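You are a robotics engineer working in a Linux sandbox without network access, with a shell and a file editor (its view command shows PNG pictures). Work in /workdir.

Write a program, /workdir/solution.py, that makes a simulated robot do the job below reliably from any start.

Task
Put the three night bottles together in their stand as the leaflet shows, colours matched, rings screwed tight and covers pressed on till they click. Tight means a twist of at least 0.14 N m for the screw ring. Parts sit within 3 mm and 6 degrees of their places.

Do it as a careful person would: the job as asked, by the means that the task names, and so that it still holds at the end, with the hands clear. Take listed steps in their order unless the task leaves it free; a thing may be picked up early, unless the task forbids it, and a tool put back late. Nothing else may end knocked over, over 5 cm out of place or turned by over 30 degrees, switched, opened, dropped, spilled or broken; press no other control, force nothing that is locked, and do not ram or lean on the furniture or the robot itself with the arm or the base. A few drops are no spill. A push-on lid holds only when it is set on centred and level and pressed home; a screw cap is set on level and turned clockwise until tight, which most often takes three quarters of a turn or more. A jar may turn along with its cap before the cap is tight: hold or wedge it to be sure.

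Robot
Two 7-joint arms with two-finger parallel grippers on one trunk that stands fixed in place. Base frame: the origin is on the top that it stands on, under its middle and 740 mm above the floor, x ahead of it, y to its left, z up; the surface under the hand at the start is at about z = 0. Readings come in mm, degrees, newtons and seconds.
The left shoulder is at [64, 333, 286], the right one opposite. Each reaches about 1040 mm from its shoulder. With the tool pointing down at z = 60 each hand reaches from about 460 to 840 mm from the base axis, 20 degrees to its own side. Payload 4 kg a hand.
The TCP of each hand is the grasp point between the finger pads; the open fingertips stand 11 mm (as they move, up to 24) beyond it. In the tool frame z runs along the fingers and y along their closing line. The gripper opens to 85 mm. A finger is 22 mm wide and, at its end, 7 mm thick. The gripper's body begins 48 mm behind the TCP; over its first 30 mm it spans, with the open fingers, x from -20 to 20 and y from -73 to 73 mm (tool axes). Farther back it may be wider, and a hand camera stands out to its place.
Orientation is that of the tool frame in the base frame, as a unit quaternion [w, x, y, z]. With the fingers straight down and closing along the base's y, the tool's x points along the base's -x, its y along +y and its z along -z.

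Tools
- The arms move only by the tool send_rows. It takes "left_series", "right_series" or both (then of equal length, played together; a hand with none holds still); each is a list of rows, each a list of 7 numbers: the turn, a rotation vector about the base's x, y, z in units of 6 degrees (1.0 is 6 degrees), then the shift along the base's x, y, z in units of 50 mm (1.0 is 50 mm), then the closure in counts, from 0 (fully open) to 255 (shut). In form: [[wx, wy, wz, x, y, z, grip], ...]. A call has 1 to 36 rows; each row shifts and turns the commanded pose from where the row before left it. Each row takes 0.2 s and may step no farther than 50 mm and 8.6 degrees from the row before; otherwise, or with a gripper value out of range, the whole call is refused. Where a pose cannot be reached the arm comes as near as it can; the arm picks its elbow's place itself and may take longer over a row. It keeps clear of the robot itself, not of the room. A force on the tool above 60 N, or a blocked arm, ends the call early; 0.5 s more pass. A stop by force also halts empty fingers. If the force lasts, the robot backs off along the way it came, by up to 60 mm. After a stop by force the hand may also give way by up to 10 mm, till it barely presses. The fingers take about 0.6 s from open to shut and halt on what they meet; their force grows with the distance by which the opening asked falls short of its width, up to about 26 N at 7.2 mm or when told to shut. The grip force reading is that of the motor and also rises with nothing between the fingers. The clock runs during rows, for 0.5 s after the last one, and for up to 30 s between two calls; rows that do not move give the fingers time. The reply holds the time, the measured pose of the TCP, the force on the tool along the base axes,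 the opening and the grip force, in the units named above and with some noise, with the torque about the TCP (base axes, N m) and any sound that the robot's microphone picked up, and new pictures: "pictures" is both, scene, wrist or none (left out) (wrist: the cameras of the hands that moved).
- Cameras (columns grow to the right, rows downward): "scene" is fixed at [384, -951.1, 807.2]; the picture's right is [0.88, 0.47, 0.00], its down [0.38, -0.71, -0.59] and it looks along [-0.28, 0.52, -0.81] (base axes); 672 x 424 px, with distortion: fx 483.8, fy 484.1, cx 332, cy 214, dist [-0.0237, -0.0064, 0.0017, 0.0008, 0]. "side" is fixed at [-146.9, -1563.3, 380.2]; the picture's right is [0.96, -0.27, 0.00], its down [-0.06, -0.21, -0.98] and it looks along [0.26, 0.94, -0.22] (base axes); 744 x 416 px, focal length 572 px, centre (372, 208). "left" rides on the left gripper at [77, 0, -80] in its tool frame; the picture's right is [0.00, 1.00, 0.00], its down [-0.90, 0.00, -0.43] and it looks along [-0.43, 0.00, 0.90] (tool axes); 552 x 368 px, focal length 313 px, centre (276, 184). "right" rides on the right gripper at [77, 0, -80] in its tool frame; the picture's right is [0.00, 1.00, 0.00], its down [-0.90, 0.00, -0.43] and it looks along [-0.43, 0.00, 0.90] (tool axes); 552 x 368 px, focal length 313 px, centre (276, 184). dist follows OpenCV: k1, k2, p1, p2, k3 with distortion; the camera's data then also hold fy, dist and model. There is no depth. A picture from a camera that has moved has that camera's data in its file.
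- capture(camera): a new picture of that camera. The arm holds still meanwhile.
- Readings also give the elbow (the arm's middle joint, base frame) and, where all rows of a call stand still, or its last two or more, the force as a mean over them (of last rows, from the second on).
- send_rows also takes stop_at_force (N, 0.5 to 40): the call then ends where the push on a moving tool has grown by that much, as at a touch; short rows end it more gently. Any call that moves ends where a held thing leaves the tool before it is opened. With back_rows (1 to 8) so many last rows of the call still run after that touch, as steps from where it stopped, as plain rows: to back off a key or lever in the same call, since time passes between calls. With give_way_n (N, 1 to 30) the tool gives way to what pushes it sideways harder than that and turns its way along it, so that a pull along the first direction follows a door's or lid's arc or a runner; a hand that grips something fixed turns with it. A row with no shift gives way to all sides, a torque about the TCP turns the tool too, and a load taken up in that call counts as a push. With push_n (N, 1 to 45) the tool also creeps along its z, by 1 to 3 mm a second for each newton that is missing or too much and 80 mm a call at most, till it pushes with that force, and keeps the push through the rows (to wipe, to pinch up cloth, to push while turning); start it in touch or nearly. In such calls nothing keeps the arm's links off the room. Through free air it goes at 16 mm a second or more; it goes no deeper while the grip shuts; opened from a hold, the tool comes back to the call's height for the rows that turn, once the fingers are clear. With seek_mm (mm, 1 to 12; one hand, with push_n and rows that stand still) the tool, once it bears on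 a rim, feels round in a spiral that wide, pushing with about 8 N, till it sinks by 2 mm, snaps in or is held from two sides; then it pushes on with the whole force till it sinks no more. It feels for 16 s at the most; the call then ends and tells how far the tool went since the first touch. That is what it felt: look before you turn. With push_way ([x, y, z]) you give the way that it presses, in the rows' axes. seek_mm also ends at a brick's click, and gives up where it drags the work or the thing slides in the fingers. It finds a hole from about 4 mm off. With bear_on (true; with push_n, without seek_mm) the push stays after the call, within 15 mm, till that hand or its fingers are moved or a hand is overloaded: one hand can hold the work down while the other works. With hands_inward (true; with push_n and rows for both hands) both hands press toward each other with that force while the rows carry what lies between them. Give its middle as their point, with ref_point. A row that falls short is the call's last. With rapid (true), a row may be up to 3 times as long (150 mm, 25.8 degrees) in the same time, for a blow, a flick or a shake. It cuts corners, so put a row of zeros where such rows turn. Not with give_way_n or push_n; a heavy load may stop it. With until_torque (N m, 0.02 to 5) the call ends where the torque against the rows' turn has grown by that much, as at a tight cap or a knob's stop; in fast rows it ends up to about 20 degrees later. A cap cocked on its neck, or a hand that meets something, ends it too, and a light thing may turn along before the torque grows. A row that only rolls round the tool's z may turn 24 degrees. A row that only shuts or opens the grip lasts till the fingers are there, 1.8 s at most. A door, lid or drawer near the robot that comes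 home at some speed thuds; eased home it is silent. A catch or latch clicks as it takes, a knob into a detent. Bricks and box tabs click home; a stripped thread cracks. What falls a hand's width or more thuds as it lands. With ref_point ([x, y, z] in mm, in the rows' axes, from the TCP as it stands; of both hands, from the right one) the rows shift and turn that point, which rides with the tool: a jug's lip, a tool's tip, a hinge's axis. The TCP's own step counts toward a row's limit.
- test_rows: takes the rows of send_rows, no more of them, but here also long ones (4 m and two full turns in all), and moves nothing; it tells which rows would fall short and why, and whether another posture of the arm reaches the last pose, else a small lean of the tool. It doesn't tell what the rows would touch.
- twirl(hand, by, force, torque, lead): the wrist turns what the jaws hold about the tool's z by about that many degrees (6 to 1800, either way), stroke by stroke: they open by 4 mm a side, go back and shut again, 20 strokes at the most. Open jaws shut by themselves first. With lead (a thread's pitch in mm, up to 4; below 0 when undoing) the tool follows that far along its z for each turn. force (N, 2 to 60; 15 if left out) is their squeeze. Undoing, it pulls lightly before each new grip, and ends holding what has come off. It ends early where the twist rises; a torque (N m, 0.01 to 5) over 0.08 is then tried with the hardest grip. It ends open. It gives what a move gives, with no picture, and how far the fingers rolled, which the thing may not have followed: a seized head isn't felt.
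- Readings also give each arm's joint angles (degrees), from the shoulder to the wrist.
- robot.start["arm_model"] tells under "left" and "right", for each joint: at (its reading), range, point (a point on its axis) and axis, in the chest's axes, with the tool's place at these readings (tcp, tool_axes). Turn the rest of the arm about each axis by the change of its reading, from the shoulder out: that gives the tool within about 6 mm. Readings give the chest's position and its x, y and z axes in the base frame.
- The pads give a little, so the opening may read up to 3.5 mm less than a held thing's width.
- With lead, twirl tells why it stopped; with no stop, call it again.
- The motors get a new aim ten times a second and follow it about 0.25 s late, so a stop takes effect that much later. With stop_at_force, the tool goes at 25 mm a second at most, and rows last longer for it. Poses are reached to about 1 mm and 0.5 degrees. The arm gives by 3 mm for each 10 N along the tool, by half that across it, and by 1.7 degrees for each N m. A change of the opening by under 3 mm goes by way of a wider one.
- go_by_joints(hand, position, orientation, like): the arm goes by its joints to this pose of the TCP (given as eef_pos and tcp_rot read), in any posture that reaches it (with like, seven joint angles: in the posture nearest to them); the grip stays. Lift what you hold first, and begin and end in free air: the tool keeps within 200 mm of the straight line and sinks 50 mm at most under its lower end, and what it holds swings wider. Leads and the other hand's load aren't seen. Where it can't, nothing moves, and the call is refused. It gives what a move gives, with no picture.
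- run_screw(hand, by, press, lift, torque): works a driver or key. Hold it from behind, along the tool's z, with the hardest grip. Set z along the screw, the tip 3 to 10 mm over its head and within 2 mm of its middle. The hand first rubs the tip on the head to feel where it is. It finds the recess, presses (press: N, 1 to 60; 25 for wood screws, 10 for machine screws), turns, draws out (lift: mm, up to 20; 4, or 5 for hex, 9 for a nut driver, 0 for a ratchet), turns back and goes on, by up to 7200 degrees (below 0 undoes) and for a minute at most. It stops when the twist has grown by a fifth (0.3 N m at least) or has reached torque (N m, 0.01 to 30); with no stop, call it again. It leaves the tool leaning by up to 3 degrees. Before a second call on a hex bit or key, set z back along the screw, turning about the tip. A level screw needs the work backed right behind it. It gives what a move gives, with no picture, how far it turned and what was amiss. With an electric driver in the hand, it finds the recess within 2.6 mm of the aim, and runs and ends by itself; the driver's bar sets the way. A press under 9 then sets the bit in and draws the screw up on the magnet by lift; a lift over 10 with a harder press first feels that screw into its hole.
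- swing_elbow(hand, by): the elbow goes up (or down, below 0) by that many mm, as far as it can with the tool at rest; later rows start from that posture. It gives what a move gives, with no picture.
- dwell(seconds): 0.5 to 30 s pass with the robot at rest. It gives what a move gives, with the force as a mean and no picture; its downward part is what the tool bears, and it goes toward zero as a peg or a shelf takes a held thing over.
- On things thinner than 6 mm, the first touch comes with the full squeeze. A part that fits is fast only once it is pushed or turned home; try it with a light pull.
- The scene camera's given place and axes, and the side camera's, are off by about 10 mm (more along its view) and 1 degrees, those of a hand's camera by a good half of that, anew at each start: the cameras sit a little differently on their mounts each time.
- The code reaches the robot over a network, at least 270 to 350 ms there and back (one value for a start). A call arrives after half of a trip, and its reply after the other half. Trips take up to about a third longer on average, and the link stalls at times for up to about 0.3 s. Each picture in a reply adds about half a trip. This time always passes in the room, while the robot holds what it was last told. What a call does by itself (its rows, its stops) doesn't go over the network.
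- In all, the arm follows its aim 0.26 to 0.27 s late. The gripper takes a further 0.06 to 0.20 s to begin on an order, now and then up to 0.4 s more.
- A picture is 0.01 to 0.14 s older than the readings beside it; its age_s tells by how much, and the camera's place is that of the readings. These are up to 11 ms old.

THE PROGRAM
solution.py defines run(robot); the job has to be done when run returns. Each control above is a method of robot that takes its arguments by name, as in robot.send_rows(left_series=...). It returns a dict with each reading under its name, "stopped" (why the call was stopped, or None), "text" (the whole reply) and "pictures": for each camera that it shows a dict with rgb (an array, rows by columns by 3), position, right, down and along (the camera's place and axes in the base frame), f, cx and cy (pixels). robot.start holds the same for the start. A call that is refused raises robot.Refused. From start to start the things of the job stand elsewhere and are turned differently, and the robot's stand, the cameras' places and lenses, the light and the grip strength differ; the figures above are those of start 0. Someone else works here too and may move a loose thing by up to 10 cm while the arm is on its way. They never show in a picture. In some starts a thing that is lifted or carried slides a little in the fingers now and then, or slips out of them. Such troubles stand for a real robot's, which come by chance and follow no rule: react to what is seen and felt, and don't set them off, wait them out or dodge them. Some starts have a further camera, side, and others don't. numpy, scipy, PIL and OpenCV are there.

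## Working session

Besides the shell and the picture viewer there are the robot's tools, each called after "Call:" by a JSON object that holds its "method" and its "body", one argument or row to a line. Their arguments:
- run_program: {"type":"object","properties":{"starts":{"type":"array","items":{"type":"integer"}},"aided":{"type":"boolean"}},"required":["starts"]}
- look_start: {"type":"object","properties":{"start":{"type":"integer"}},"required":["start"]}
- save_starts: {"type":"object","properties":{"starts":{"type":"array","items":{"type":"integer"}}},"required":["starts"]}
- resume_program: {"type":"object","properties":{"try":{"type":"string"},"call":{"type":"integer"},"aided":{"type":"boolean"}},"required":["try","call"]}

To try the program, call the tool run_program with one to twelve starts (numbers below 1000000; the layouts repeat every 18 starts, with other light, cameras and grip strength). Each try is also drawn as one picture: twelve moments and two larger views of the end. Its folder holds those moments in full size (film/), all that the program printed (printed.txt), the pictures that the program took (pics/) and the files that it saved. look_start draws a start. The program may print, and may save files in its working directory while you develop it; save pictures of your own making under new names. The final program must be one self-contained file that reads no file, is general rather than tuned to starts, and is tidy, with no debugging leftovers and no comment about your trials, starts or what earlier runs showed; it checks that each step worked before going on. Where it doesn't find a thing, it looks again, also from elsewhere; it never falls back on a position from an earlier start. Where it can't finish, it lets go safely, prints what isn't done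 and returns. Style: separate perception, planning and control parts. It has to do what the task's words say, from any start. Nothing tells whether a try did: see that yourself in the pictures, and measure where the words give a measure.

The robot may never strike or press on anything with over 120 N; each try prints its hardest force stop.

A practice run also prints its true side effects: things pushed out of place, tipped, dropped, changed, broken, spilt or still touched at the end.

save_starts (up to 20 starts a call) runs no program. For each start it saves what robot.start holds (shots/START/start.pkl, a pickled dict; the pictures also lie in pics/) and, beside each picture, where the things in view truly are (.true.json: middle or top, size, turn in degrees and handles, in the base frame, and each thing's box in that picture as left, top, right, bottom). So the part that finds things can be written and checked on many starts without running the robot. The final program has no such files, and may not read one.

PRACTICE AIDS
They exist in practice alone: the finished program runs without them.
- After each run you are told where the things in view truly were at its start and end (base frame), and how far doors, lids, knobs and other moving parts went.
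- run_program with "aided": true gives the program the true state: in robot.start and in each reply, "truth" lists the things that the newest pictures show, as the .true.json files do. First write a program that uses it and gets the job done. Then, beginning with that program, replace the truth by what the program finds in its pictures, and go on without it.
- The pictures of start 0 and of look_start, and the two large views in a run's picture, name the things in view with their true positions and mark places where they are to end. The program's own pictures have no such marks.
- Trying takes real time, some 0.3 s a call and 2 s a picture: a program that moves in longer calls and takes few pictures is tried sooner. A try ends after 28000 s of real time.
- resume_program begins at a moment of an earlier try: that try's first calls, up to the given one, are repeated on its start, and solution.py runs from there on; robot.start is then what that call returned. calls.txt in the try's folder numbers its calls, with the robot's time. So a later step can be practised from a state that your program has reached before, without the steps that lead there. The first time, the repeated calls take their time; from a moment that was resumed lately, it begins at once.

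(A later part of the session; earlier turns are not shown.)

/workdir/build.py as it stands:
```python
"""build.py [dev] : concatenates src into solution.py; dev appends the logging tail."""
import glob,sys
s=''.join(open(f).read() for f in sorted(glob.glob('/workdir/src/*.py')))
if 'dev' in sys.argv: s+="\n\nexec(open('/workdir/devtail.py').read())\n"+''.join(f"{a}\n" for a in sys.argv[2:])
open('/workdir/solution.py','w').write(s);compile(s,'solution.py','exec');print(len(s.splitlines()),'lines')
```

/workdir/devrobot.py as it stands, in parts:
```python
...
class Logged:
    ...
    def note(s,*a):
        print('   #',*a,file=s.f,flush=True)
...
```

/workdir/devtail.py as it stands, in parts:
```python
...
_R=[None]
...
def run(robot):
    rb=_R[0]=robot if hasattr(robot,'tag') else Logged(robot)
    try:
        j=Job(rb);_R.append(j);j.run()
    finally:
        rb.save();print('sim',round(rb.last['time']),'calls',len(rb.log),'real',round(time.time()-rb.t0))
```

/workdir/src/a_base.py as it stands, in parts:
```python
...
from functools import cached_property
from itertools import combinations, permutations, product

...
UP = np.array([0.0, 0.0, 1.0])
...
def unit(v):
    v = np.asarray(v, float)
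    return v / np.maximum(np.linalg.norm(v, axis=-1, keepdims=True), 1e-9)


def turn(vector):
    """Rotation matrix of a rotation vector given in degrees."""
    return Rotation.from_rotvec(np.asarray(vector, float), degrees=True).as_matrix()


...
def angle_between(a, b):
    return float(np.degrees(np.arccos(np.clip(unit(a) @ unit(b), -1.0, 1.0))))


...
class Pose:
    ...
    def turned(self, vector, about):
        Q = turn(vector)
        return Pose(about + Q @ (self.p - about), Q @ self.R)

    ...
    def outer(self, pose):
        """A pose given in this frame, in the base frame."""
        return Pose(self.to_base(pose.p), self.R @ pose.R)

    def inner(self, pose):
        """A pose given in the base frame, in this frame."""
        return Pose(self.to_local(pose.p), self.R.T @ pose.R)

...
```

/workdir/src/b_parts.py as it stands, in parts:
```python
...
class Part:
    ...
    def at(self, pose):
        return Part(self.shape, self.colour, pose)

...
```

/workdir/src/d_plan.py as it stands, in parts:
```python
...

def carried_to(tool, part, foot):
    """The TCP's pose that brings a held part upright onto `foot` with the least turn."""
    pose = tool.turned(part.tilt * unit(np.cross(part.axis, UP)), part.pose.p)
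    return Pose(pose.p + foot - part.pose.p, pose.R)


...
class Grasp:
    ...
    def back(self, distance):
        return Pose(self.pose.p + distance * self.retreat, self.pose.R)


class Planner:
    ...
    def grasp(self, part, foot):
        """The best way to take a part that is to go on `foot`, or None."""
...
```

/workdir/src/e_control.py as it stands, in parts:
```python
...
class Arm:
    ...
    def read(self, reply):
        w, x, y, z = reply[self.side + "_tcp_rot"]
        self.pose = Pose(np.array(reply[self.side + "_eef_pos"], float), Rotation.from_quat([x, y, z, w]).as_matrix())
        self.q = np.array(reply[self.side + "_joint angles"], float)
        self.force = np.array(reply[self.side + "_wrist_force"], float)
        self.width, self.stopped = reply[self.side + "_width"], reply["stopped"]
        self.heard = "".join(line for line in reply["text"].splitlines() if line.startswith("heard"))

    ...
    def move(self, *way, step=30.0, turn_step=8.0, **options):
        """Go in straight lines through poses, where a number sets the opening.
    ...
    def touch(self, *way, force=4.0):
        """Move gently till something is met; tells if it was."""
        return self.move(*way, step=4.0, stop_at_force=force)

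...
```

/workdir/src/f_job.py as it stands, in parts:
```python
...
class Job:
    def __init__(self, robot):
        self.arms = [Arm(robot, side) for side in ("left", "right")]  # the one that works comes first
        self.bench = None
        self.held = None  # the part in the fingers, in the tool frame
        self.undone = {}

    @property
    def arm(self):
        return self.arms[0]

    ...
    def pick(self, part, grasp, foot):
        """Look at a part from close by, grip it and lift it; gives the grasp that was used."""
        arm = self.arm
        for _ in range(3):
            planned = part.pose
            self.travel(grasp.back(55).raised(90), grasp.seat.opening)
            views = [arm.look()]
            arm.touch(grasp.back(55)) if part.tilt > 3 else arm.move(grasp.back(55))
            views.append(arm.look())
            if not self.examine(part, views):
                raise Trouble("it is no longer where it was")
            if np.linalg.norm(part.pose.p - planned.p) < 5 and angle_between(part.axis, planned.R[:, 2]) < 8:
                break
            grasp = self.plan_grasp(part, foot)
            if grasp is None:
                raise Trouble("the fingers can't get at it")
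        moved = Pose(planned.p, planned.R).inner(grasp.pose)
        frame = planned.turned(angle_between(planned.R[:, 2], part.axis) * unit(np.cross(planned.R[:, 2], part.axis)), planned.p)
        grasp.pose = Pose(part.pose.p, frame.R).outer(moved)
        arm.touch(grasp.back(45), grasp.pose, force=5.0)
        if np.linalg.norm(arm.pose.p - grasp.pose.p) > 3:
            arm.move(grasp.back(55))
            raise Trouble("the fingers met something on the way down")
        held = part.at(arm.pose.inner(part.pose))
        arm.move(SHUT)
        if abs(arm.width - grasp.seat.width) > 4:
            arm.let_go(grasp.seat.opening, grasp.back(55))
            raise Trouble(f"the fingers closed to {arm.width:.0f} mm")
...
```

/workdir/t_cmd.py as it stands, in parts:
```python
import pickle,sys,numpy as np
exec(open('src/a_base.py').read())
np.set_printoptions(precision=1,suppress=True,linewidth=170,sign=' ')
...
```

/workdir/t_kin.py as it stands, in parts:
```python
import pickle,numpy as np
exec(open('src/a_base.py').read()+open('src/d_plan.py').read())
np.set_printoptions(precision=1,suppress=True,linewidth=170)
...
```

```bash
cd /workdir && python3 - <<'E'
import re
p='src/f_job.py';s=open(p).read()
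s=s.replace("""        self.held = None  # the part in the fingers, in the tool frame
""","""        self.held = None  # the part in the fingers, in the tool frame
        self.seated = None  # the pose of the TCP at which the held part is in its place
        self.clicked = False
""")
s=s.replace("""            arm.touch(grasp.back(55)) if part.tilt > 3 else arm.move(grasp.back(55))
""","""            arm.move(grasp.back(55))
""")
s=s.replace("""        moved = Pose(planned.p, planned.R).inner(grasp.pose)
        frame = planned.turned(angle_between(planned.R[:, 2], part.axis) * unit(np.cross(planned.R[:, 2], part.axis)), planned.p)
        grasp.pose = Pose(part.pose.p, frame.R).outer(moved)
""","""        grasp.pose = carried_to(grasp.pose, part.at(planned), part.pose.p, part.axis)
""")
open(p,'w').write(s)
p='src/d_plan.py';s=open(p).read()
s=s.replace('''def carried_to(tool, part, foot):
    """The TCP's pose that brings a held part upright onto `foot` with the least turn."""
    pose = tool.turned(part.tilt * unit(np.cross(part.axis, UP)), part.pose.p)
''','''def carried_to(tool, part, foot, axis=UP):
    """The TCP's pose that brings a held part onto `foot` and along `axis` with the least turn."""
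    pose = tool.turned(angle_between(part.axis, axis) * unit(np.cross(part.axis, axis)), part.pose.p)
''')
open(p,'w').write(s)
p='src/a_base.py';s=open(p).read()
s=s.replace("from itertools import combinations, permutations, product","from itertools import permutations, product")
open(p,'w').write(s)
E
python3 build.py dev
```

```text
1701 lines
```

Call:
{"method": "run_program", "body": {
  "starts": [0,2,7],
  "aided": true
}}

```text
start 0: the program crashed; ended at 81 s after 31 calls; force stops 0; side effects: none; picture: runs/018_start0/film.png
truly, at the start (base frame, mm): bottle stand middle [185.0, -344.0, 16.0], turned -98.0 degrees; night bottle middle [170.0, -54.0, 57.0], turned -90.0 degrees; vent tube middle [261.0, 23.0, 55.0], turned -90.0 degrees; silicone teat middle [122.0, -556.0, 23.0], turned -90.0 degrees; night bottle middle [170.0, -130.0, 57.0], turned -90.0 degrees; vent tube middle [262.0, -53.0, 55.0], turned -90.0 degrees; silicone teat middle [122.0, -632.0, 23.0], turned -90.0 degrees; night bottle middle [169.0, 22.0, 57.0], turned -90.0 degrees; vent tube middle [262.0, -129.0, 55.0], turned -90.0 degrees; silicone teat middle [121.0, -708.0, 23.0], turned -90.0 degrees; screw ring middle [196.0, -708.0, 14.0], turned 90.0 degrees; teat cover middle [272.0, -632.0, 28.0], turned 90.0 degrees; screw ring middle [197.0, -556.0, 14.0], turned 90.0 degrees; teat cover middle [271.0, -708.0, 28.0], turned 90.0 degrees; screw ring middle [197.0, -632.0, 14.0], turned 90.0 degrees; teat cover middle [272.0, -556.0, 28.0], turned 90.0 degrees
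truly, at the end (base frame, mm): bottle stand middle [185.0, -344.0, 16.0], turned -98.0 degrees; night bottle middle [170.0, -54.0, 57.0], turned -90.0 degrees; vent tube middle [261.0, 23.0, 55.0], turned -90.0 degrees; silicone teat middle [122.0, -556.0, 23.0], turned -90.0 degrees; night bottle middle [170.0, -130.0, 57.0], turned -90.0 degrees; vent tube middle [262.0, -53.0, 55.0], turned -90.0 degrees; silicone teat middle [122.0, -632.0, 23.0], turned -90.0 degrees; night bottle middle [169.0, 22.0, 57.0], turned -90.0 degrees; vent tube middle [262.0, -129.0, 55.0], turned -90.0 degrees; silicone teat middle [121.0, -708.0, 23.0], turned -90.0 degrees; screw ring middle [196.0, -708.0, 14.0], turned 90.0 degrees; teat cover middle [272.0, -632.0, 28.0], turned 90.0 degrees; screw ring middle [197.0, -556.0, 14.0], turned 90.0 degrees; teat cover middle [271.0, -708.0, 28.0], turned 90.0 degrees; screw ring middle [197.0, -632.0, 14.0], turned 90.0 degrees; teat cover middle [272.0, -556.0, 28.0], turned 90.0 degrees
Traceback (most recent call last):
  File "<string>", line 46, in run
  File "solution.py", line 1295, in run
    self.set_up()
    ~~~~~~~~~~~^^
  File "<string>", line 17, in g
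  File "solution.py", line 1355, in set_up
    return self.survey(disturbed=False)
           ~~~~~~~~~~~^^^^^^^^^^^^^^^^^
  File "<string>", line 17, in g
  File "solution.py", line 1381, in survey
    self.hunt(views)
    ~~~~~~~~~^^^^^^^
  File "<string>", line 22, in g
TypeError: Robot.__getattr__.<locals>.call() takes 0 positional arguments but 2 were given

During handling of the above exception, another exception occurred:

Traceback (most recent call last):
  File "<string>", line 48, in run
Refused: no such method

start 2: the program crashed; ended at 87 s after 37 calls; force stops 0; side effects: none; picture: runs/018_start2/film.png
truly, at the start (base frame, mm): bottle stand middle [191.0, -341.0, 16.0], turned -100.0 degrees; night bottle middle [173.0, -49.0, 57.0], turned -89.0 degrees; vent tube middle [263.0, 28.0, 55.0], turned -89.0 degrees; silicone teat middle [126.0, -553.0, 23.0], turned -89.0 degrees; night bottle middle [174.0, -125.0, 57.0], turned -89.0 degrees; vent tube middle [265.0, -48.0, 55.0], turned -89.0 degrees; silicone teat middle [128.0, -629.0, 23.0], turned -89.0 degrees; night bottle middle [171.0, 27.0, 57.0], turned -89.0 degrees; vent tube middle [266.0, -124.0, 55.0], turned -89.0 degrees; silicone teat middle [130.0, -705.0, 23.0], turned -89.0 degrees; screw ring middle [205.0, -704.0, 14.0], turned 91.0 degrees; teat cover middle [278.0, -626.0, 28.0], turned 91.0 degrees; screw ring middle [201.0, -552.0, 14.0], turned 91.0 degrees; teat cover middle [280.0, -702.0, 28.0], turned 91.0 degrees; screw ring middle [203.0, -628.0, 14.0], turned 91.0 degrees; teat cover middle [276.0, -550.0, 28.0], turned 91.0 degrees
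truly, at the end (base frame, mm): bottle stand middle [191.0, -341.0, 16.0], turned -100.0 degrees; night bottle middle [173.0, -49.0, 57.0], turned -89.0 degrees; vent tube middle [263.0, 28.0, 55.0], turned -89.0 degrees; silicone teat middle [126.0, -553.0, 23.0], turned -89.0 degrees; night bottle middle [174.0, -125.0, 57.0], turned -89.0 degrees; vent tube middle [265.0, -48.0, 55.0], turned -89.0 degrees; silicone teat middle [128.0, -629.0, 23.0], turned -89.0 degrees; night bottle middle [171.0, 27.0, 57.0], turned -89.0 degrees; vent tube middle [266.0, -124.0, 55.0], turned -89.0 degrees; silicone teat middle [130.0, -705.0, 23.0], turned -89.0 degrees; screw ring middle [205.0, -704.0, 14.0], turned 91.0 degrees; teat cover middle [278.0, -626.0, 28.0], turned 91.0 degrees; screw ring middle [201.0, -552.0, 14.0], turned 91.0 degrees; teat cover middle [280.0, -702.0, 28.0], turned 91.0 degrees; screw ring middle [203.0, -628.0, 14.0], turned 91.0 degrees; teat cover middle [276.0, -550.0, 28.0], turned 91.0 degrees
Traceback (most recent call last):
  File "<string>", line 46, in run
  File "solution.py", line 1295, in run
    self.set_up()
    ~~~~~~~~~~~^^
  File "<string>", line 17, in g
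  File "solution.py", line 1355, in set_up
    return self.survey(disturbed=False)
           ~~~~~~~~~~~^^^^^^^^^^^^^^^^^
  File "<string>", line 17, in g
  File "solution.py", line 1381, in survey
    self.hunt(views)
    ~~~~~~~~~^^^^^^^
  File "<string>", line 22, in g
TypeError: Robot.__getattr__.<locals>.call() takes 0 positional arguments but 2 were given

During handling of the above exception, another exception occurred:

Traceback (most recent call last):
  File "<string>", line 48, in run
Refused: no such method

start 7: the program crashed; ended at 126 s after 43 calls; force stops 0; side effects: none; picture: runs/018_start7/film.png
truly, at the start (base frame, mm): bottle stand middle [161.0, 156.0, 16.0], turned -87.0 degrees; night bottle middle [174.0, 504.0, 57.0], turned -94.0 degrees; vent tube middle [270.0, 574.0, 55.0], turned -94.0 degrees; silicone teat middle [107.0, -47.0, 23.0], turned -90.0 degrees; night bottle middle [169.0, 428.0, 57.0], turned -94.0 degrees; vent tube middle [265.0, 498.0, 55.0], turned -94.0 degrees; silicone teat middle [107.0, -123.0, 23.0], turned -90.0 degrees; night bottle middle [179.0, 580.0, 57.0], turned -94.0 degrees; vent tube middle [260.0, 422.0, 55.0], turned -94.0 degrees; silicone teat middle [106.0, -199.0, 23.0], turned -90.0 degrees; screw ring middle [181.0, -199.0, 14.0], turned 90.0 degrees; teat cover middle [257.0, -124.0, 28.0], turned 90.0 degrees; screw ring middle [182.0, -47.0, 14.0], turned 90.0 degrees; teat cover middle [256.0, -200.0, 28.0], turned 90.0 degrees; screw ring middle [182.0, -123.0, 14.0], turned 90.0 degrees; teat cover middle [257.0, -48.0, 28.0], turned 90.0 degrees
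truly, at the end (base frame, mm): bottle stand middle [161.0, 156.0, 16.0], turned -87.0 degrees; night bottle middle [174.0, 504.0, 57.0], turned -94.0 degrees; vent tube middle [270.0, 574.0, 55.0], turned -94.0 degrees; silicone teat middle [107.0, -47.0, 23.0], turned -90.0 degrees; night bottle middle [169.0, 428.0, 57.0], turned -94.0 degrees; vent tube middle [265.0, 498.0, 55.0], turned -94.0 degrees; silicone teat middle [107.0, -123.0, 23.0], turned -90.0 degrees; night bottle middle [179.0, 580.0, 57.0], turned -94.0 degrees; vent tube middle [260.0, 422.0, 55.0], turned -94.0 degrees; silicone teat middle [106.0, -199.0, 23.0], turned -90.0 degrees; screw ring middle [181.0, -199.0, 14.0], turned 90.0 degrees; teat cover middle [257.0, -124.0, 28.0], turned 90.0 degrees; screw ring middle [182.0, -47.0, 14.0], turned 90.0 degrees; teat cover middle [256.0, -200.0, 28.0], turned 90.0 degrees; screw ring middle [182.0, -123.0, 14.0], turned 90.0 degrees; teat cover middle [257.0, -48.0, 28.0], turned 90.0 degrees
Traceback (most recent call last):
  File "<string>", line 46, in run
  File "solution.py", line 1295, in run
    self.set_up()
    ~~~~~~~~~~~^^
  File "<string>", line 17, in g
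  File "solution.py", line 1355, in set_up
    return self.survey(disturbed=False)
           ~~~~~~~~~~~^^^^^^^^^^^^^^^^^
  File "<string>", line 17, in g
  File "solution.py", line 1381, in survey
    self.hunt(views)
    ~~~~~~~~~^^^^^^^
  File "<string>", line 17, in g
  File "solution.py", line 1407, in hunt
    sure, part = pin_down(guesses_close[:6], close, bench.known())
                 ~~~~~~~~^^^^^^^^^^^^^^^^^^^^^^^^^^^^^^^^^^^^^^^^^
  File "<string>", line 38, in g
TypeError: Robot.__getattr__.<locals>.call() takes 0 positional arguments but 2 were given

During handling of the above exception, another exception occurred:

Traceback (most recent call last):
  File "<string>", line 48, in run
Refused: no such method
```

```bash
cd /workdir && sed -i "s/robot if hasattr(robot,'tag') else Logged(robot)/robot if 'tag' in vars(robot) else Logged(robot)/" devtail.py && python3 - <<'E'
p='/workdir/devtail.py';s=open(p).read()
s=s.replace("""        j=Job(rb);_R.append(j);j.run()
""","""        j=Job(rb);_R.append(j);j.run()
    except Exception:
        rb.note(traceback.format_exc());print('CRASH',traceback.format_exc()[-420:])
""")
open(p,'w').write(s)
E
python3 build.py dev
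```

```text
1701 lines
```

Call:
{"method": "run_program", "body": {
  "starts": [0,7],
  "aided": true
}}

```text
start 0: the program ran to its end; ended at 936 s after 352 calls; force stops 0; side effects: none; picture: runs/019_start0/film.png
truly, at the start (base frame, mm): bottle stand middle [185.0, -344.0, 16.0], turned -98.0 degrees; night bottle middle [170.0, -54.0, 57.0], turned -90.0 degrees; vent tube middle [261.0, 23.0, 55.0], turned -90.0 degrees; silicone teat middle [122.0, -556.0, 23.0], turned -90.0 degrees; night bottle middle [170.0, -130.0, 57.0], turned -90.0 degrees; vent tube middle [262.0, -53.0, 55.0], turned -90.0 degrees; silicone teat middle [122.0, -632.0, 23.0], turned -90.0 degrees; night bottle middle [169.0, 22.0, 57.0], turned -90.0 degrees; vent tube middle [262.0, -129.0, 55.0], turned -90.0 degrees; silicone teat middle [121.0, -708.0, 23.0], turned -90.0 degrees; screw ring middle [196.0, -708.0, 14.0], turned 90.0 degrees; teat cover middle [272.0, -632.0, 28.0], turned 90.0 degrees; screw ring middle [197.0, -556.0, 14.0], turned 90.0 degrees; teat cover middle [271.0, -708.0, 28.0], turned 90.0 degrees; screw ring middle [197.0, -632.0, 14.0], turned 90.0 degrees; teat cover middle [272.0, -556.0, 28.0], turned 90.0 degrees
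truly, at the end (base frame, mm): bottle stand middle [185.0, -344.0, 16.0], turned -98.0 degrees; night bottle middle [196.0, -257.0, 61.0], turned -126.0 degrees; vent tube middle [261.0, 22.0, 55.0], turned -90.0 degrees; silicone teat middle [196.0, -256.0, 135.0], turned 12.0 degrees; night bottle middle [186.0, -344.0, 61.0], turned -155.0 degrees; vent tube middle [186.0, -344.0, 82.0], turned -148.0 degrees; silicone teat middle [186.0, -344.0, 135.0], turned -16.0 degrees; night bottle middle [145.0, 130.0, 53.0], turned -120.0 degrees; vent tube middle [196.0, -257.0, 82.0], turned -102.0 degrees; silicone teat middle [121.0, -708.0, 23.0], turned -90.0 degrees; screw ring middle [343.0, -822.0, 10.0], turned 66.0 degrees; teat cover middle [272.0, -632.0, 28.0], turned 90.0 degrees; screw ring middle [197.0, -556.0, 14.0], turned 90.0 degrees; teat cover middle [271.0, -708.0, 28.0], turned 90.0 degrees; screw ring middle [197.0, -632.0, 14.0], turned 90.0 degrees; teat cover middle [272.0, -556.0, 28.0], turned 90.0 degrees
Trouble with the bottle for the yellow well: there is no free way for the arm.
Trouble with the bottle for the red well: the fingers met something on the way down.
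Trouble with the bottle for the red well: there is no free way for the arm.
Trouble with the bottle for the purple well: there is no free way for the arm.
Trouble with the bottle for the purple well: there is no free way for the arm.
Trouble with the bottle for the purple well: there is no free way for the arm.
Trouble with the bottle for the purple well: there is no free way for the arm.
Trouble with the bottle for the purple well: there is no free way for the arm.
Trouble with the bottle for the purple well: there is no free way for the arm.
Trouble with the bottle for the purple well: there is no free way for the arm.
Trouble with the ring for the yellow well: there is no free way for the arm.
Trouble with the ring for the yellow well: there is no free way for the arm.
Trouble with the ring for the yellow well: there is no free way for the arm.
Trouble with the ring for the yellow well: there is no free way for the arm.
Trouble with the ring for the yellow well: there is no free way for the arm.
Trouble with the ring for the yellow well: there is no free way for the arm.
Trouble with the ring for the yellow well: there is no free way for the arm.
While withdrawing: there is no free way for the arm.
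Trouble with the ring for the red well: there is no free way for the arm.
Trouble with the ring for the red well: there is no free way for the arm.
Trouble with the ring for the red well: there is no free way for the arm.
Trouble with the ring for the red well: there is no free way for the arm.
Trouble with the ring for the red well: there is no free way for the arm.
Trouble with the ring for the red well: there is no free way for the arm.
Trouble with the ring for the red well: there is no free way for the arm.
While withdrawing: there is no free way for the arm.
Not done: there is no free way for the arm.
While withdrawing: there is no free way for the arm.
Not done: the purple bottle, as its bottle could not be fitted: there is no free way for the arm.
Not done: the yellow bottle, as its ring could not be fitted: there is no free way for the arm.
Not done: the red bottle, as its ring could not be fitted: there is no free way for the arm.
sim 936 calls 353 real 1773

start 7: the program ran to its end; ended at 773 s after 298 calls; force stops 0; side effects: none; picture: runs/019_start7/film.png
truly, at the start (base frame, mm): bottle stand middle [161.0, 156.0, 16.0], turned -87.0 degrees; night bottle middle [174.0, 504.0, 57.0], turned -94.0 degrees; vent tube middle [270.0, 574.0, 55.0], turned -94.0 degrees; silicone teat middle [107.0, -47.0, 23.0], turned -90.0 degrees; night bottle middle [169.0, 428.0, 57.0], turned -94.0 degrees; vent tube middle [265.0, 498.0, 55.0], turned -94.0 degrees; silicone teat middle [107.0, -123.0, 23.0], turned -90.0 degrees; night bottle middle [179.0, 580.0, 57.0], turned -94.0 degrees; vent tube middle [260.0, 422.0, 55.0], turned -94.0 degrees; silicone teat middle [106.0, -199.0, 23.0], turned -90.0 degrees; screw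 ring middle [181.0, -199.0, 14.0], turned 90.0 degrees; teat cover middle [257.0, -124.0, 28.0], turned 90.0 degrees; screw ring middle [182.0, -47.0, 14.0], turned 90.0 degrees; teat cover middle [256.0, -200.0, 28.0], turned 90.0 degrees; screw ring middle [182.0, -123.0, 14.0], turned 90.0 degrees; teat cover middle [257.0, -48.0, 28.0], turned 90.0 degrees
truly, at the end (base frame, mm): bottle stand middle [161.0, 156.0, 16.0], turned -87.0 degrees; night bottle middle [157.0, 244.0, 61.0], turned 170.0 degrees; vent tube middle [271.0, 572.0, 55.0], turned -94.0 degrees; silicone teat middle [161.0, 155.0, 135.0], turned -88.0 degrees; night bottle middle [162.0, 155.0, 61.0], turned 156.0 degrees; vent tube middle [266.0, 496.0, 55.0], turned -94.0 degrees; silicone teat middle [106.0, -123.0, 23.0], turned -90.0 degrees; night bottle middle [297.0, 207.0, 53.0], turned 167.0 degrees; vent tube middle [161.0, 155.0, 82.0], turned 169.0 degrees; silicone teat middle [106.0, -199.0, 23.0], turned -90.0 degrees; screw ring middle [181.0, -199.0, 14.0], turned 90.0 degrees; teat cover middle [257.0, -124.0, 28.0], turned 90.0 degrees; screw ring middle [162.0, 155.0, 112.0], turned -38.0 degrees; teat cover middle [162.0, 155.0, 137.0], turned 107.0 degrees; screw ring middle [182.0, -123.0, 14.0], turned 90.0 degrees; teat cover middle [257.0, -48.0, 28.0], turned 90.0 degrees
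Trouble with the bottle for the purple well: there is no free way for the arm.
Trouble with the bottle for the purple well: there is no free way for the arm.
Trouble with the bottle for the purple well: there is no free way for the arm.
Trouble with the bottle for the purple well: there is no free way for the arm.
Trouble with the bottle for the purple well: there is no free way for the arm.
Trouble with the bottle for the purple well: there is no free way for the arm.
Trouble with the bottle for the purple well: there is no free way for the arm.
While withdrawing: there is no free way for the arm.
Trouble with the vent for the yellow well: there is no free way for the arm.
Trouble with the vent for the yellow well: there is no free way for the arm.
Trouble with the vent for the yellow well: there is no free way for the arm.
Trouble with the vent for the yellow well: there is no free way for the arm.
Trouble with the vent for the yellow well: there is no free way for the arm.
Trouble with the vent for the yellow well: there is no free way for the arm.
Trouble with the vent for the yellow well: there is no free way for the arm.
Trouble with the ring for the red well: the fingers met something on the way down.
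Trouble with the ring for the red well: there is no free way for the arm.
Trouble with the ring for the red well: the fingers met something on the way down.
Trouble with the ring for the red well: there is no free way for the arm.
Not done: the purple bottle, as its bottle could not be fitted: there is no free way for the arm.
Not done: the yellow bottle, as its vent could not be fitted: there is no free way for the arm.
sim 773 calls 299 real 1508
```

```bash
cd /workdir; cut -c1-190 runs/019_start0/trace.txt | head -150
```

```text
1 [1s/2] set_up send  p=[329.6, -46.7, 309.4] F=[-0.8, 0.5, 0.4] w=85.2 q3=3.9  
2 [3s/3] set_up send  p=[71.5, -806.1, 310.0] F=[-0.3, -0.3, 0.2] w=85.3 q3=23.4  
3 [10s/13] set_up go_b  p=[299.8, 330.2, 329.6] F=[-0.2, 0.2, -0.2] w=85.2 q3=1.1  
4 [15s/23] set_up go_b  p=[299.9, -330.2, 329.5] F=[-1.2, 0.4, 0.3] w=85.3 q3=-8.8  
5 [17s/25] set_up send  p=[299.9, -330.0, 329.5] F=[1.1, -0.6, 0.3] w=85.3 q3=-8.9  
6 pic set_up
7 [21s/33] set_up go_b  p=[299.8, 561.5, 329.4] F=[0.4, 0.3, -0.6] w=85.2 q3=2.2  
8 [22s/36] set_up send  p=[299.8, -342.9, 329.5] F=[0.4, -0.8, -0.1] w=85.3 q3=-7.5  
9 pic set_up
10 [28s/48] set_up send  p=[175.5, -417.8, 191.2] F=[0.2, -0.2, 0.1] w=85.3 q3=23.1  
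11 pic set_up
12 [32s/57] set_up send  p=[257.1, -351.5, 191.4] F=[0.7, -0.7, -0.7] w=85.3 q3=-5.0  
13 pic set_up
14 [37s/64] set_up send  p=[191.8, -269.6, 191.5] F=[0.4, 0.0, -0.3] w=85.3 q3=-33.3  
15 pic set_up
16 [41s/73] survey send  p=[300.1, -45.3, 328.6] F=[-0.7, -0.8, -0.7] w=85.3 q3=-24.7  
17 pic survey
18 [44s/76] survey send  p=[300.0, -45.4, 330.0] F=[-0.4, -0.2, 0.4] w=85.3 q3=-26.4  
19 [46s/80] survey go_b  p=[300.0, -45.2, 330.0] F=[-0.3, 0.8, 0.8] w=85.3 q3=-1.9  
20 pic survey
21 [50s/86] survey send  p=[301.1, -345.9, 329.3] F=[0.2, 0.9, 0.3] w=85.3 q3=24.8  
22 [52s/92] survey go_b  p=[299.5, -345.3, 330.3] F=[0.2, -0.1, 0.1] w=85.3 q3=0.9  
23 pic survey
24 [55s/96] survey send  p=[299.9, -344.9, 330.7] F=[-0.2, -0.5, 0.8] w=85.3 q3=0.1  
25 pic survey
26 [58s/104] survey send  p=[300.5, -645.3, 330.2] F=[0.6, -0.4, 0.9] w=85.3 q3=20.6  
27 pic survey
28 [61s/109] survey send  p=[300.3, -645.8, 330.4] F=[0.2, -0.5, 0.3] w=85.3 q3=21.6  
29 pic survey
   # hunt []
   # survey missing [] leaflet [array([ 373.5, -725.5,    0. ]), array([ 387.6, -291.5,    0. ])] spots 60 shift [-1.6  1.8 -5.6]
   # ===== bottle yellow
   # plan_grasp direct=True low=84.5 az=66 lean=25 slant=25
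   # TROUBLE pick there is no free way for the arm
30 [80s/150] empty_hand send  p=[300.4, -645.7, 330.4] F=[0.2, 0.2, -1.0] w=85.3 q3=21.6  
31 [82s/153] survey send  p=[300.4, -645.7, 330.4] F=[0.2, 0.3, -0.1] w=85.3 q3=21.6  
32 pic survey
33 [84s/157] survey send  p=[300.6, -645.2, 329.9] F=[0.4, 0.1, -0.4] w=85.3 q3=20.1  
34 pic survey
35 [88s/162] survey send  p=[298.9, -343.8, 330.2] F=[0.2, -0.4, 0.3] w=85.3 q3=0.0  
36 [89s/164] survey send  p=[300.9, -345.5, 330.2] F=[-0.2, 0.6, 0.5] w=85.3 q3=0.2  
37 pic survey
38 [91s/169] survey send  p=[301.0, -345.8, 329.3] F=[0.8, 0.6, -0.1] w=85.3 q3=0.9  
39 pic survey
40 [95s/175] survey send  p=[301.4, -44.2, 330.7] F=[0.2, -0.4, -0.3] w=85.3 q3=-39.8  
41 [96s/177] survey send  p=[300.2, -46.5, 329.6] F=[-0.3, -0.3, 0.2] w=85.3 q3=-39.8  
42 [98s/180] survey go_b  p=[299.9, -45.6, 330.2] F=[0.2, -0.8, 0.9] w=85.3 q3=-3.7  
43 pic survey
44 [101s/184] survey send  p=[300.3, -45.4, 329.9] F=[0.3, -0.2, 0.4] w=85.3 q3=-0.3  
45 pic survey
   # hunt []
   # survey missing [] leaflet [array([ 373.5, -725.5,    0. ]), array([ 387.6, -291.5,    0. ])] spots 60 shift [-1.6  1.8 -5.6]
   # plan_grasp direct=True low=84.5 az=66 lean=25 slant=25
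46 [135s/253] pick send  p=[169.5, -53.7, 257.2] F=[0.0, -0.5, 0.2] w=49.9 q3=-14.4  
47 pic pick
48 [138s/256] pick send  p=[168.3, -53.4, 167.2] F=[0.2, -0.5, 0.1] w=49.9 q3=-14.1  
49 pic pick
   # pin_down 0.45 (array([169.7, -54. ,  81.8]), 179)
   # examine True yellow bottle err=[-0.6 -0.7 -0.7] tilt=0.0/0
50 [142s/263] pick send {'stop_at_force': 5.0} p=[170.0, -54.1, 112.1] F=[0.2, -1.7, 0.1] w=49.9 q3=-13.3  
51 [144s/266] pick send  p=[169.9, -54.2, 112.2] F=[0.7, 0.3, 0.8] w=37.3 q3=-13.4  
52 [145s/269] pick send  p=[169.9, -53.4, 126.9] F=[0.3, 0.2, -0.6] w=37.3 q3=-13.7  
53 [150s/278] hover send  p=[195.8, -256.9, 226.4] F=[-0.1, -0.1, 1.2] w=37.3 q3=0.5  
54 pic measure_held
   # follow sup=0.82 d=[ 0.7 -0.2  0.1] turn=0.1
   # measure_held [23.2  0.4 50.6] err=[-0.7 -0.9  0.1] tilt=0.1/0
   # measure_goal [ 196.5 -257.7    8. ]
55 [156s/287] hover send {'stop_at_force': 4.0} p=[196.6, -256.1, 153.9] F=[0.4, -0.4, -0.6] w=37.3 q3=3.0  
56 pic measure_held
   # follow sup=0.79 d=[-0. -0. -0.] turn=0.0
   # measure_held [23.2  0.5 50.7] err=[-1.  -1.2  0.3] tilt=0.1/0
   # measure_goal [ 196.2 -257.9    8. ]
57 [160s/298] lower send {'stop_at_force': 4.0} p=[196.2, -257.3, 116.3] F=[0.7, -0.4, 1.2] w=37.3 q3=2.8 stopped in row 11 (right hand): the force on the tool changed by as much as 
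   # lower True dz=0.2
58 [162s/301] place send  p=[195.9, -257.7, 172.5] F=[-0.3, 0.3, -0.2] w=49.6 q3=2.6  
59 pic confirm
   # follow sup=0.72 d=[-0.1 -0.2  0.1] turn=0.0
   # confirm err=[ 0.  -1.1 -0.6] tilt=0.0/0
   # ===== bottle red
   # plan_grasp direct=True low=84.5 az=60 lean=25 slant=25
60 [166s/306] pick send  p=[169.4, -128.7, 258.9] F=[0.1, 0.3, 0.3] w=49.6 q3=-12.7  
61 [167s/308] pick send  p=[170.9, -128.9, 257.8] F=[0.2, 0.3, 0.4] w=49.6 q3=-12.6  
62 pic pick
63 [169s/311] pick send  p=[169.5, -129.5, 165.3] F=[-0.5, -0.2, 0.4] w=49.6 q3=-12.6  
64 pic pick
   # pin_down 0.45 (array([ 170. , -130. ,   81.4]), 179)
   # examine True red bottle err=[-0.2 -0.3 -0.3] tilt=0.0/0
65 [174s/317] pick send {'stop_at_force': 5.0} p=[172.1, -130.0, 110.1] F=[-1.0, 0.5, 0.5] w=49.6 q3=-11.9  
66 [175s/319] pick send  p=[171.7, -130.5, 165.3] F=[0.2, 0.4, 0.2] w=49.6 q3=-12.9  
   # TROUBLE pick the fingers met something on the way down
67 [176s/321] empty_hand send  p=[171.7, -130.7, 164.9] F=[-0.7, -0.5, -1.1] w=49.6 q3=-12.9  
68 [179s/325] survey send  p=[300.8, -46.0, 329.0] F=[-0.7, 0.3, -0.2] w=49.6 q3=-0.1  
69 [180s/326] survey send  p=[300.1, -45.0, 329.1] F=[0.3, 1.1, -1.1] w=49.6 q3=-0.1  
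70 pic survey
71 [182s/329] survey send  p=[300.4, -45.3, 329.9] F=[0.0, 1.0, 0.4] w=49.6 q3=-3.7  
72 pic survey
73 [186s/334] survey send  p=[301.0, -344.1, 329.0] F=[-0.1, -0.9, -0.5] w=49.6 q3=24.6  
74 [187s/336] survey send  p=[299.5, -345.9, 330.1] F=[-0.2, 0.2, -0.1] w=49.6 q3=23.8  
75 [190s/339] survey go_b  p=[300.2, -345.0, 329.8] F=[-0.3, 0.0, -0.4] w=49.6 q3=0.5  
76 pic survey
77 [192s/343] survey send  p=[300.5, -345.4, 330.3] F=[0.6, 0.8, -0.3] w=49.6 q3=-0.5  
78 pic survey
79 [196s/348] survey send  p=[299.3, -646.1, 330.2] F=[0.1, -0.6, -0.7] w=49.6 q3=20.0  
80 pic survey
81 [198s/352] survey send  p=[299.9, -645.0, 329.6] F=[0.5, -0.6, 0.8] w=49.6 q3=21.0  
82 pic survey
   # hunt []
   # survey missing [] leaflet [array([ 373.5, -725.5,    0. ]), array([ 387.6, -291.5,    0. ])] spots 61 shift [-1.6  1.8 -5.6]
   # plan_grasp direct=True low=84.5 az=60 lean=25 slant=25
   # TROUBLE pick there is no free way for the arm
83 [230s/416] empty_hand send  p=[300.0, -644.9, 329.6] F=[1.4, -0.5, 0.6] w=49.6 q3=21.0  
84 [231s/419] survey send  p=[300.0, -644.9, 329.6] F=[0.3, -0.9, 0.0] w=49.6 q3=21.0  
85 pic survey
86 [234s/423] survey send  p=[300.7, -645.3, 330.2] F=[-1.0, 1.4, 0.5] w=49.6 q3=19.4  
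87 pic survey
88 [237s/428] survey send  p=[301.3, -344.2, 328.6] F=[0.8, 0.1, -0.4] w=49.6 q3=-0.5  
89 [238s/429] survey send  p=[299.2, -345.7, 330.9] F=[0.1, 0.5, -0.2] w=49.6 q3=-0.3  
90 pic survey
91 [240s/433] survey send  p=[298.8, -345.6, 331.1] F=[-0.6, -0.6, 0.1] w=49.6 q3=1.0  
92 [242s/434] survey send  p=[300.1, -345.1, 330.1] F=[-0.4, 0.1, -0.4] w=49.6 q3=0.4  
93 pic survey
94 [245s/439] survey send  p=[300.2, -46.1, 330.1] F=[0.4, 0.4, -0.3] w=49.6 q3=-41.1  
95 [248s/443] survey go_b  p=[299.9, -45.3, 330.0] F=[0.0, 0.5, -0.1] w=49.6 q3=-2.7  
96 pic survey
97 [250s/446] survey send  p=[299.6, -45.3, 330.4] F=[-0.1, 1.0, -0.3] w=49.6 q3=0.9  
98 pic survey
   # hunt []
   # survey missing [] leaflet [array([ 373.5, -725.5,    0. ]), array([ 387.6, -291.5,    0. ])] spots 61 shift [-1.6  1.8 -5.6]
   # plan_grasp direct=True low=84.5 az=60 lean=25 slant=25
99 [284s/513] pick send  p=[169.9, -130.6, 257.9] F=[0.2, 0.3, 0.3] w=49.6 q3=-12.7  
100 pic pick
101 [286s/517] pick send  p=[169.7, -130.4, 168.0] F=[-0.4, 0.1, -0.3] w=49.6 q3=-10.3  
102 pic pick
   # pin_down 0.41 (array([ 169.9, -130.8,   80.1]), 180)
   # examine True red bottle err=[-0.  -0.6 -0.7] tilt=0.0/0
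103 [291s/523] pick send {'stop_at_force': 5.0} p=[170.8, -129.9, 113.1] F=[0.0, 0.6, 0.3] w=49.6 q3=-9.8  
104 [292s/525] pick send  p=[170.6, -129.9, 113.3] F=[0.4, 0.3, 1.0] w=37.8 q3=-9.8  
105 [293s/527] pick send  p=[170.3, -130.6, 128.5] F=[-0.1, -0.3, -1.4] w=37.8 q3=-10.1  
106 [298s/536] hover send  p=[185.2, -345.8, 229.7] F=[-0.2, 0.1, 0.1] w=37.8 q3=19.4  
107 [300s/537] hover send  p=[186.5, -345.2, 227.4] F=[0.3, 0.7, -0.1] w=37.8 q3=19.3  
108 pic measure_held
   # follow sup=0.80 d=[ 0.9 -0.9  0.3] turn=0.2
   # measure_held [23.6  0.7 51.2] err=[-0.1 -0.9 -0.2] tilt=0.3/0
   # measure_goal [ 184.9 -344.8    8. ]
109 [306s/545] hover send {'stop_at_force': 4.0} p=[186.0, -343.8, 155.6] F=[0.3, 0.0, -1.0] w=37.8 q3=21.9  
110 pic measure_held
   # follow sup=0.78 d=[-0.1  0.1  0. ] turn=0.1
   # measure_held [23.5  0.7 51.3] err=[-0.5 -0.9 -0. ] tilt=0.3/0
   # measure_goal [ 184.8 -345.2    8. ]
111 [310s/553] lower send {'stop_at_force': 4.0} p=[186.1, -344.0, 117.2] F=[0.1, -0.1, 2.0] w=37.8 q3=20.8 stopped in row 12 (right hand): the force on the tool changed by as much as 
```

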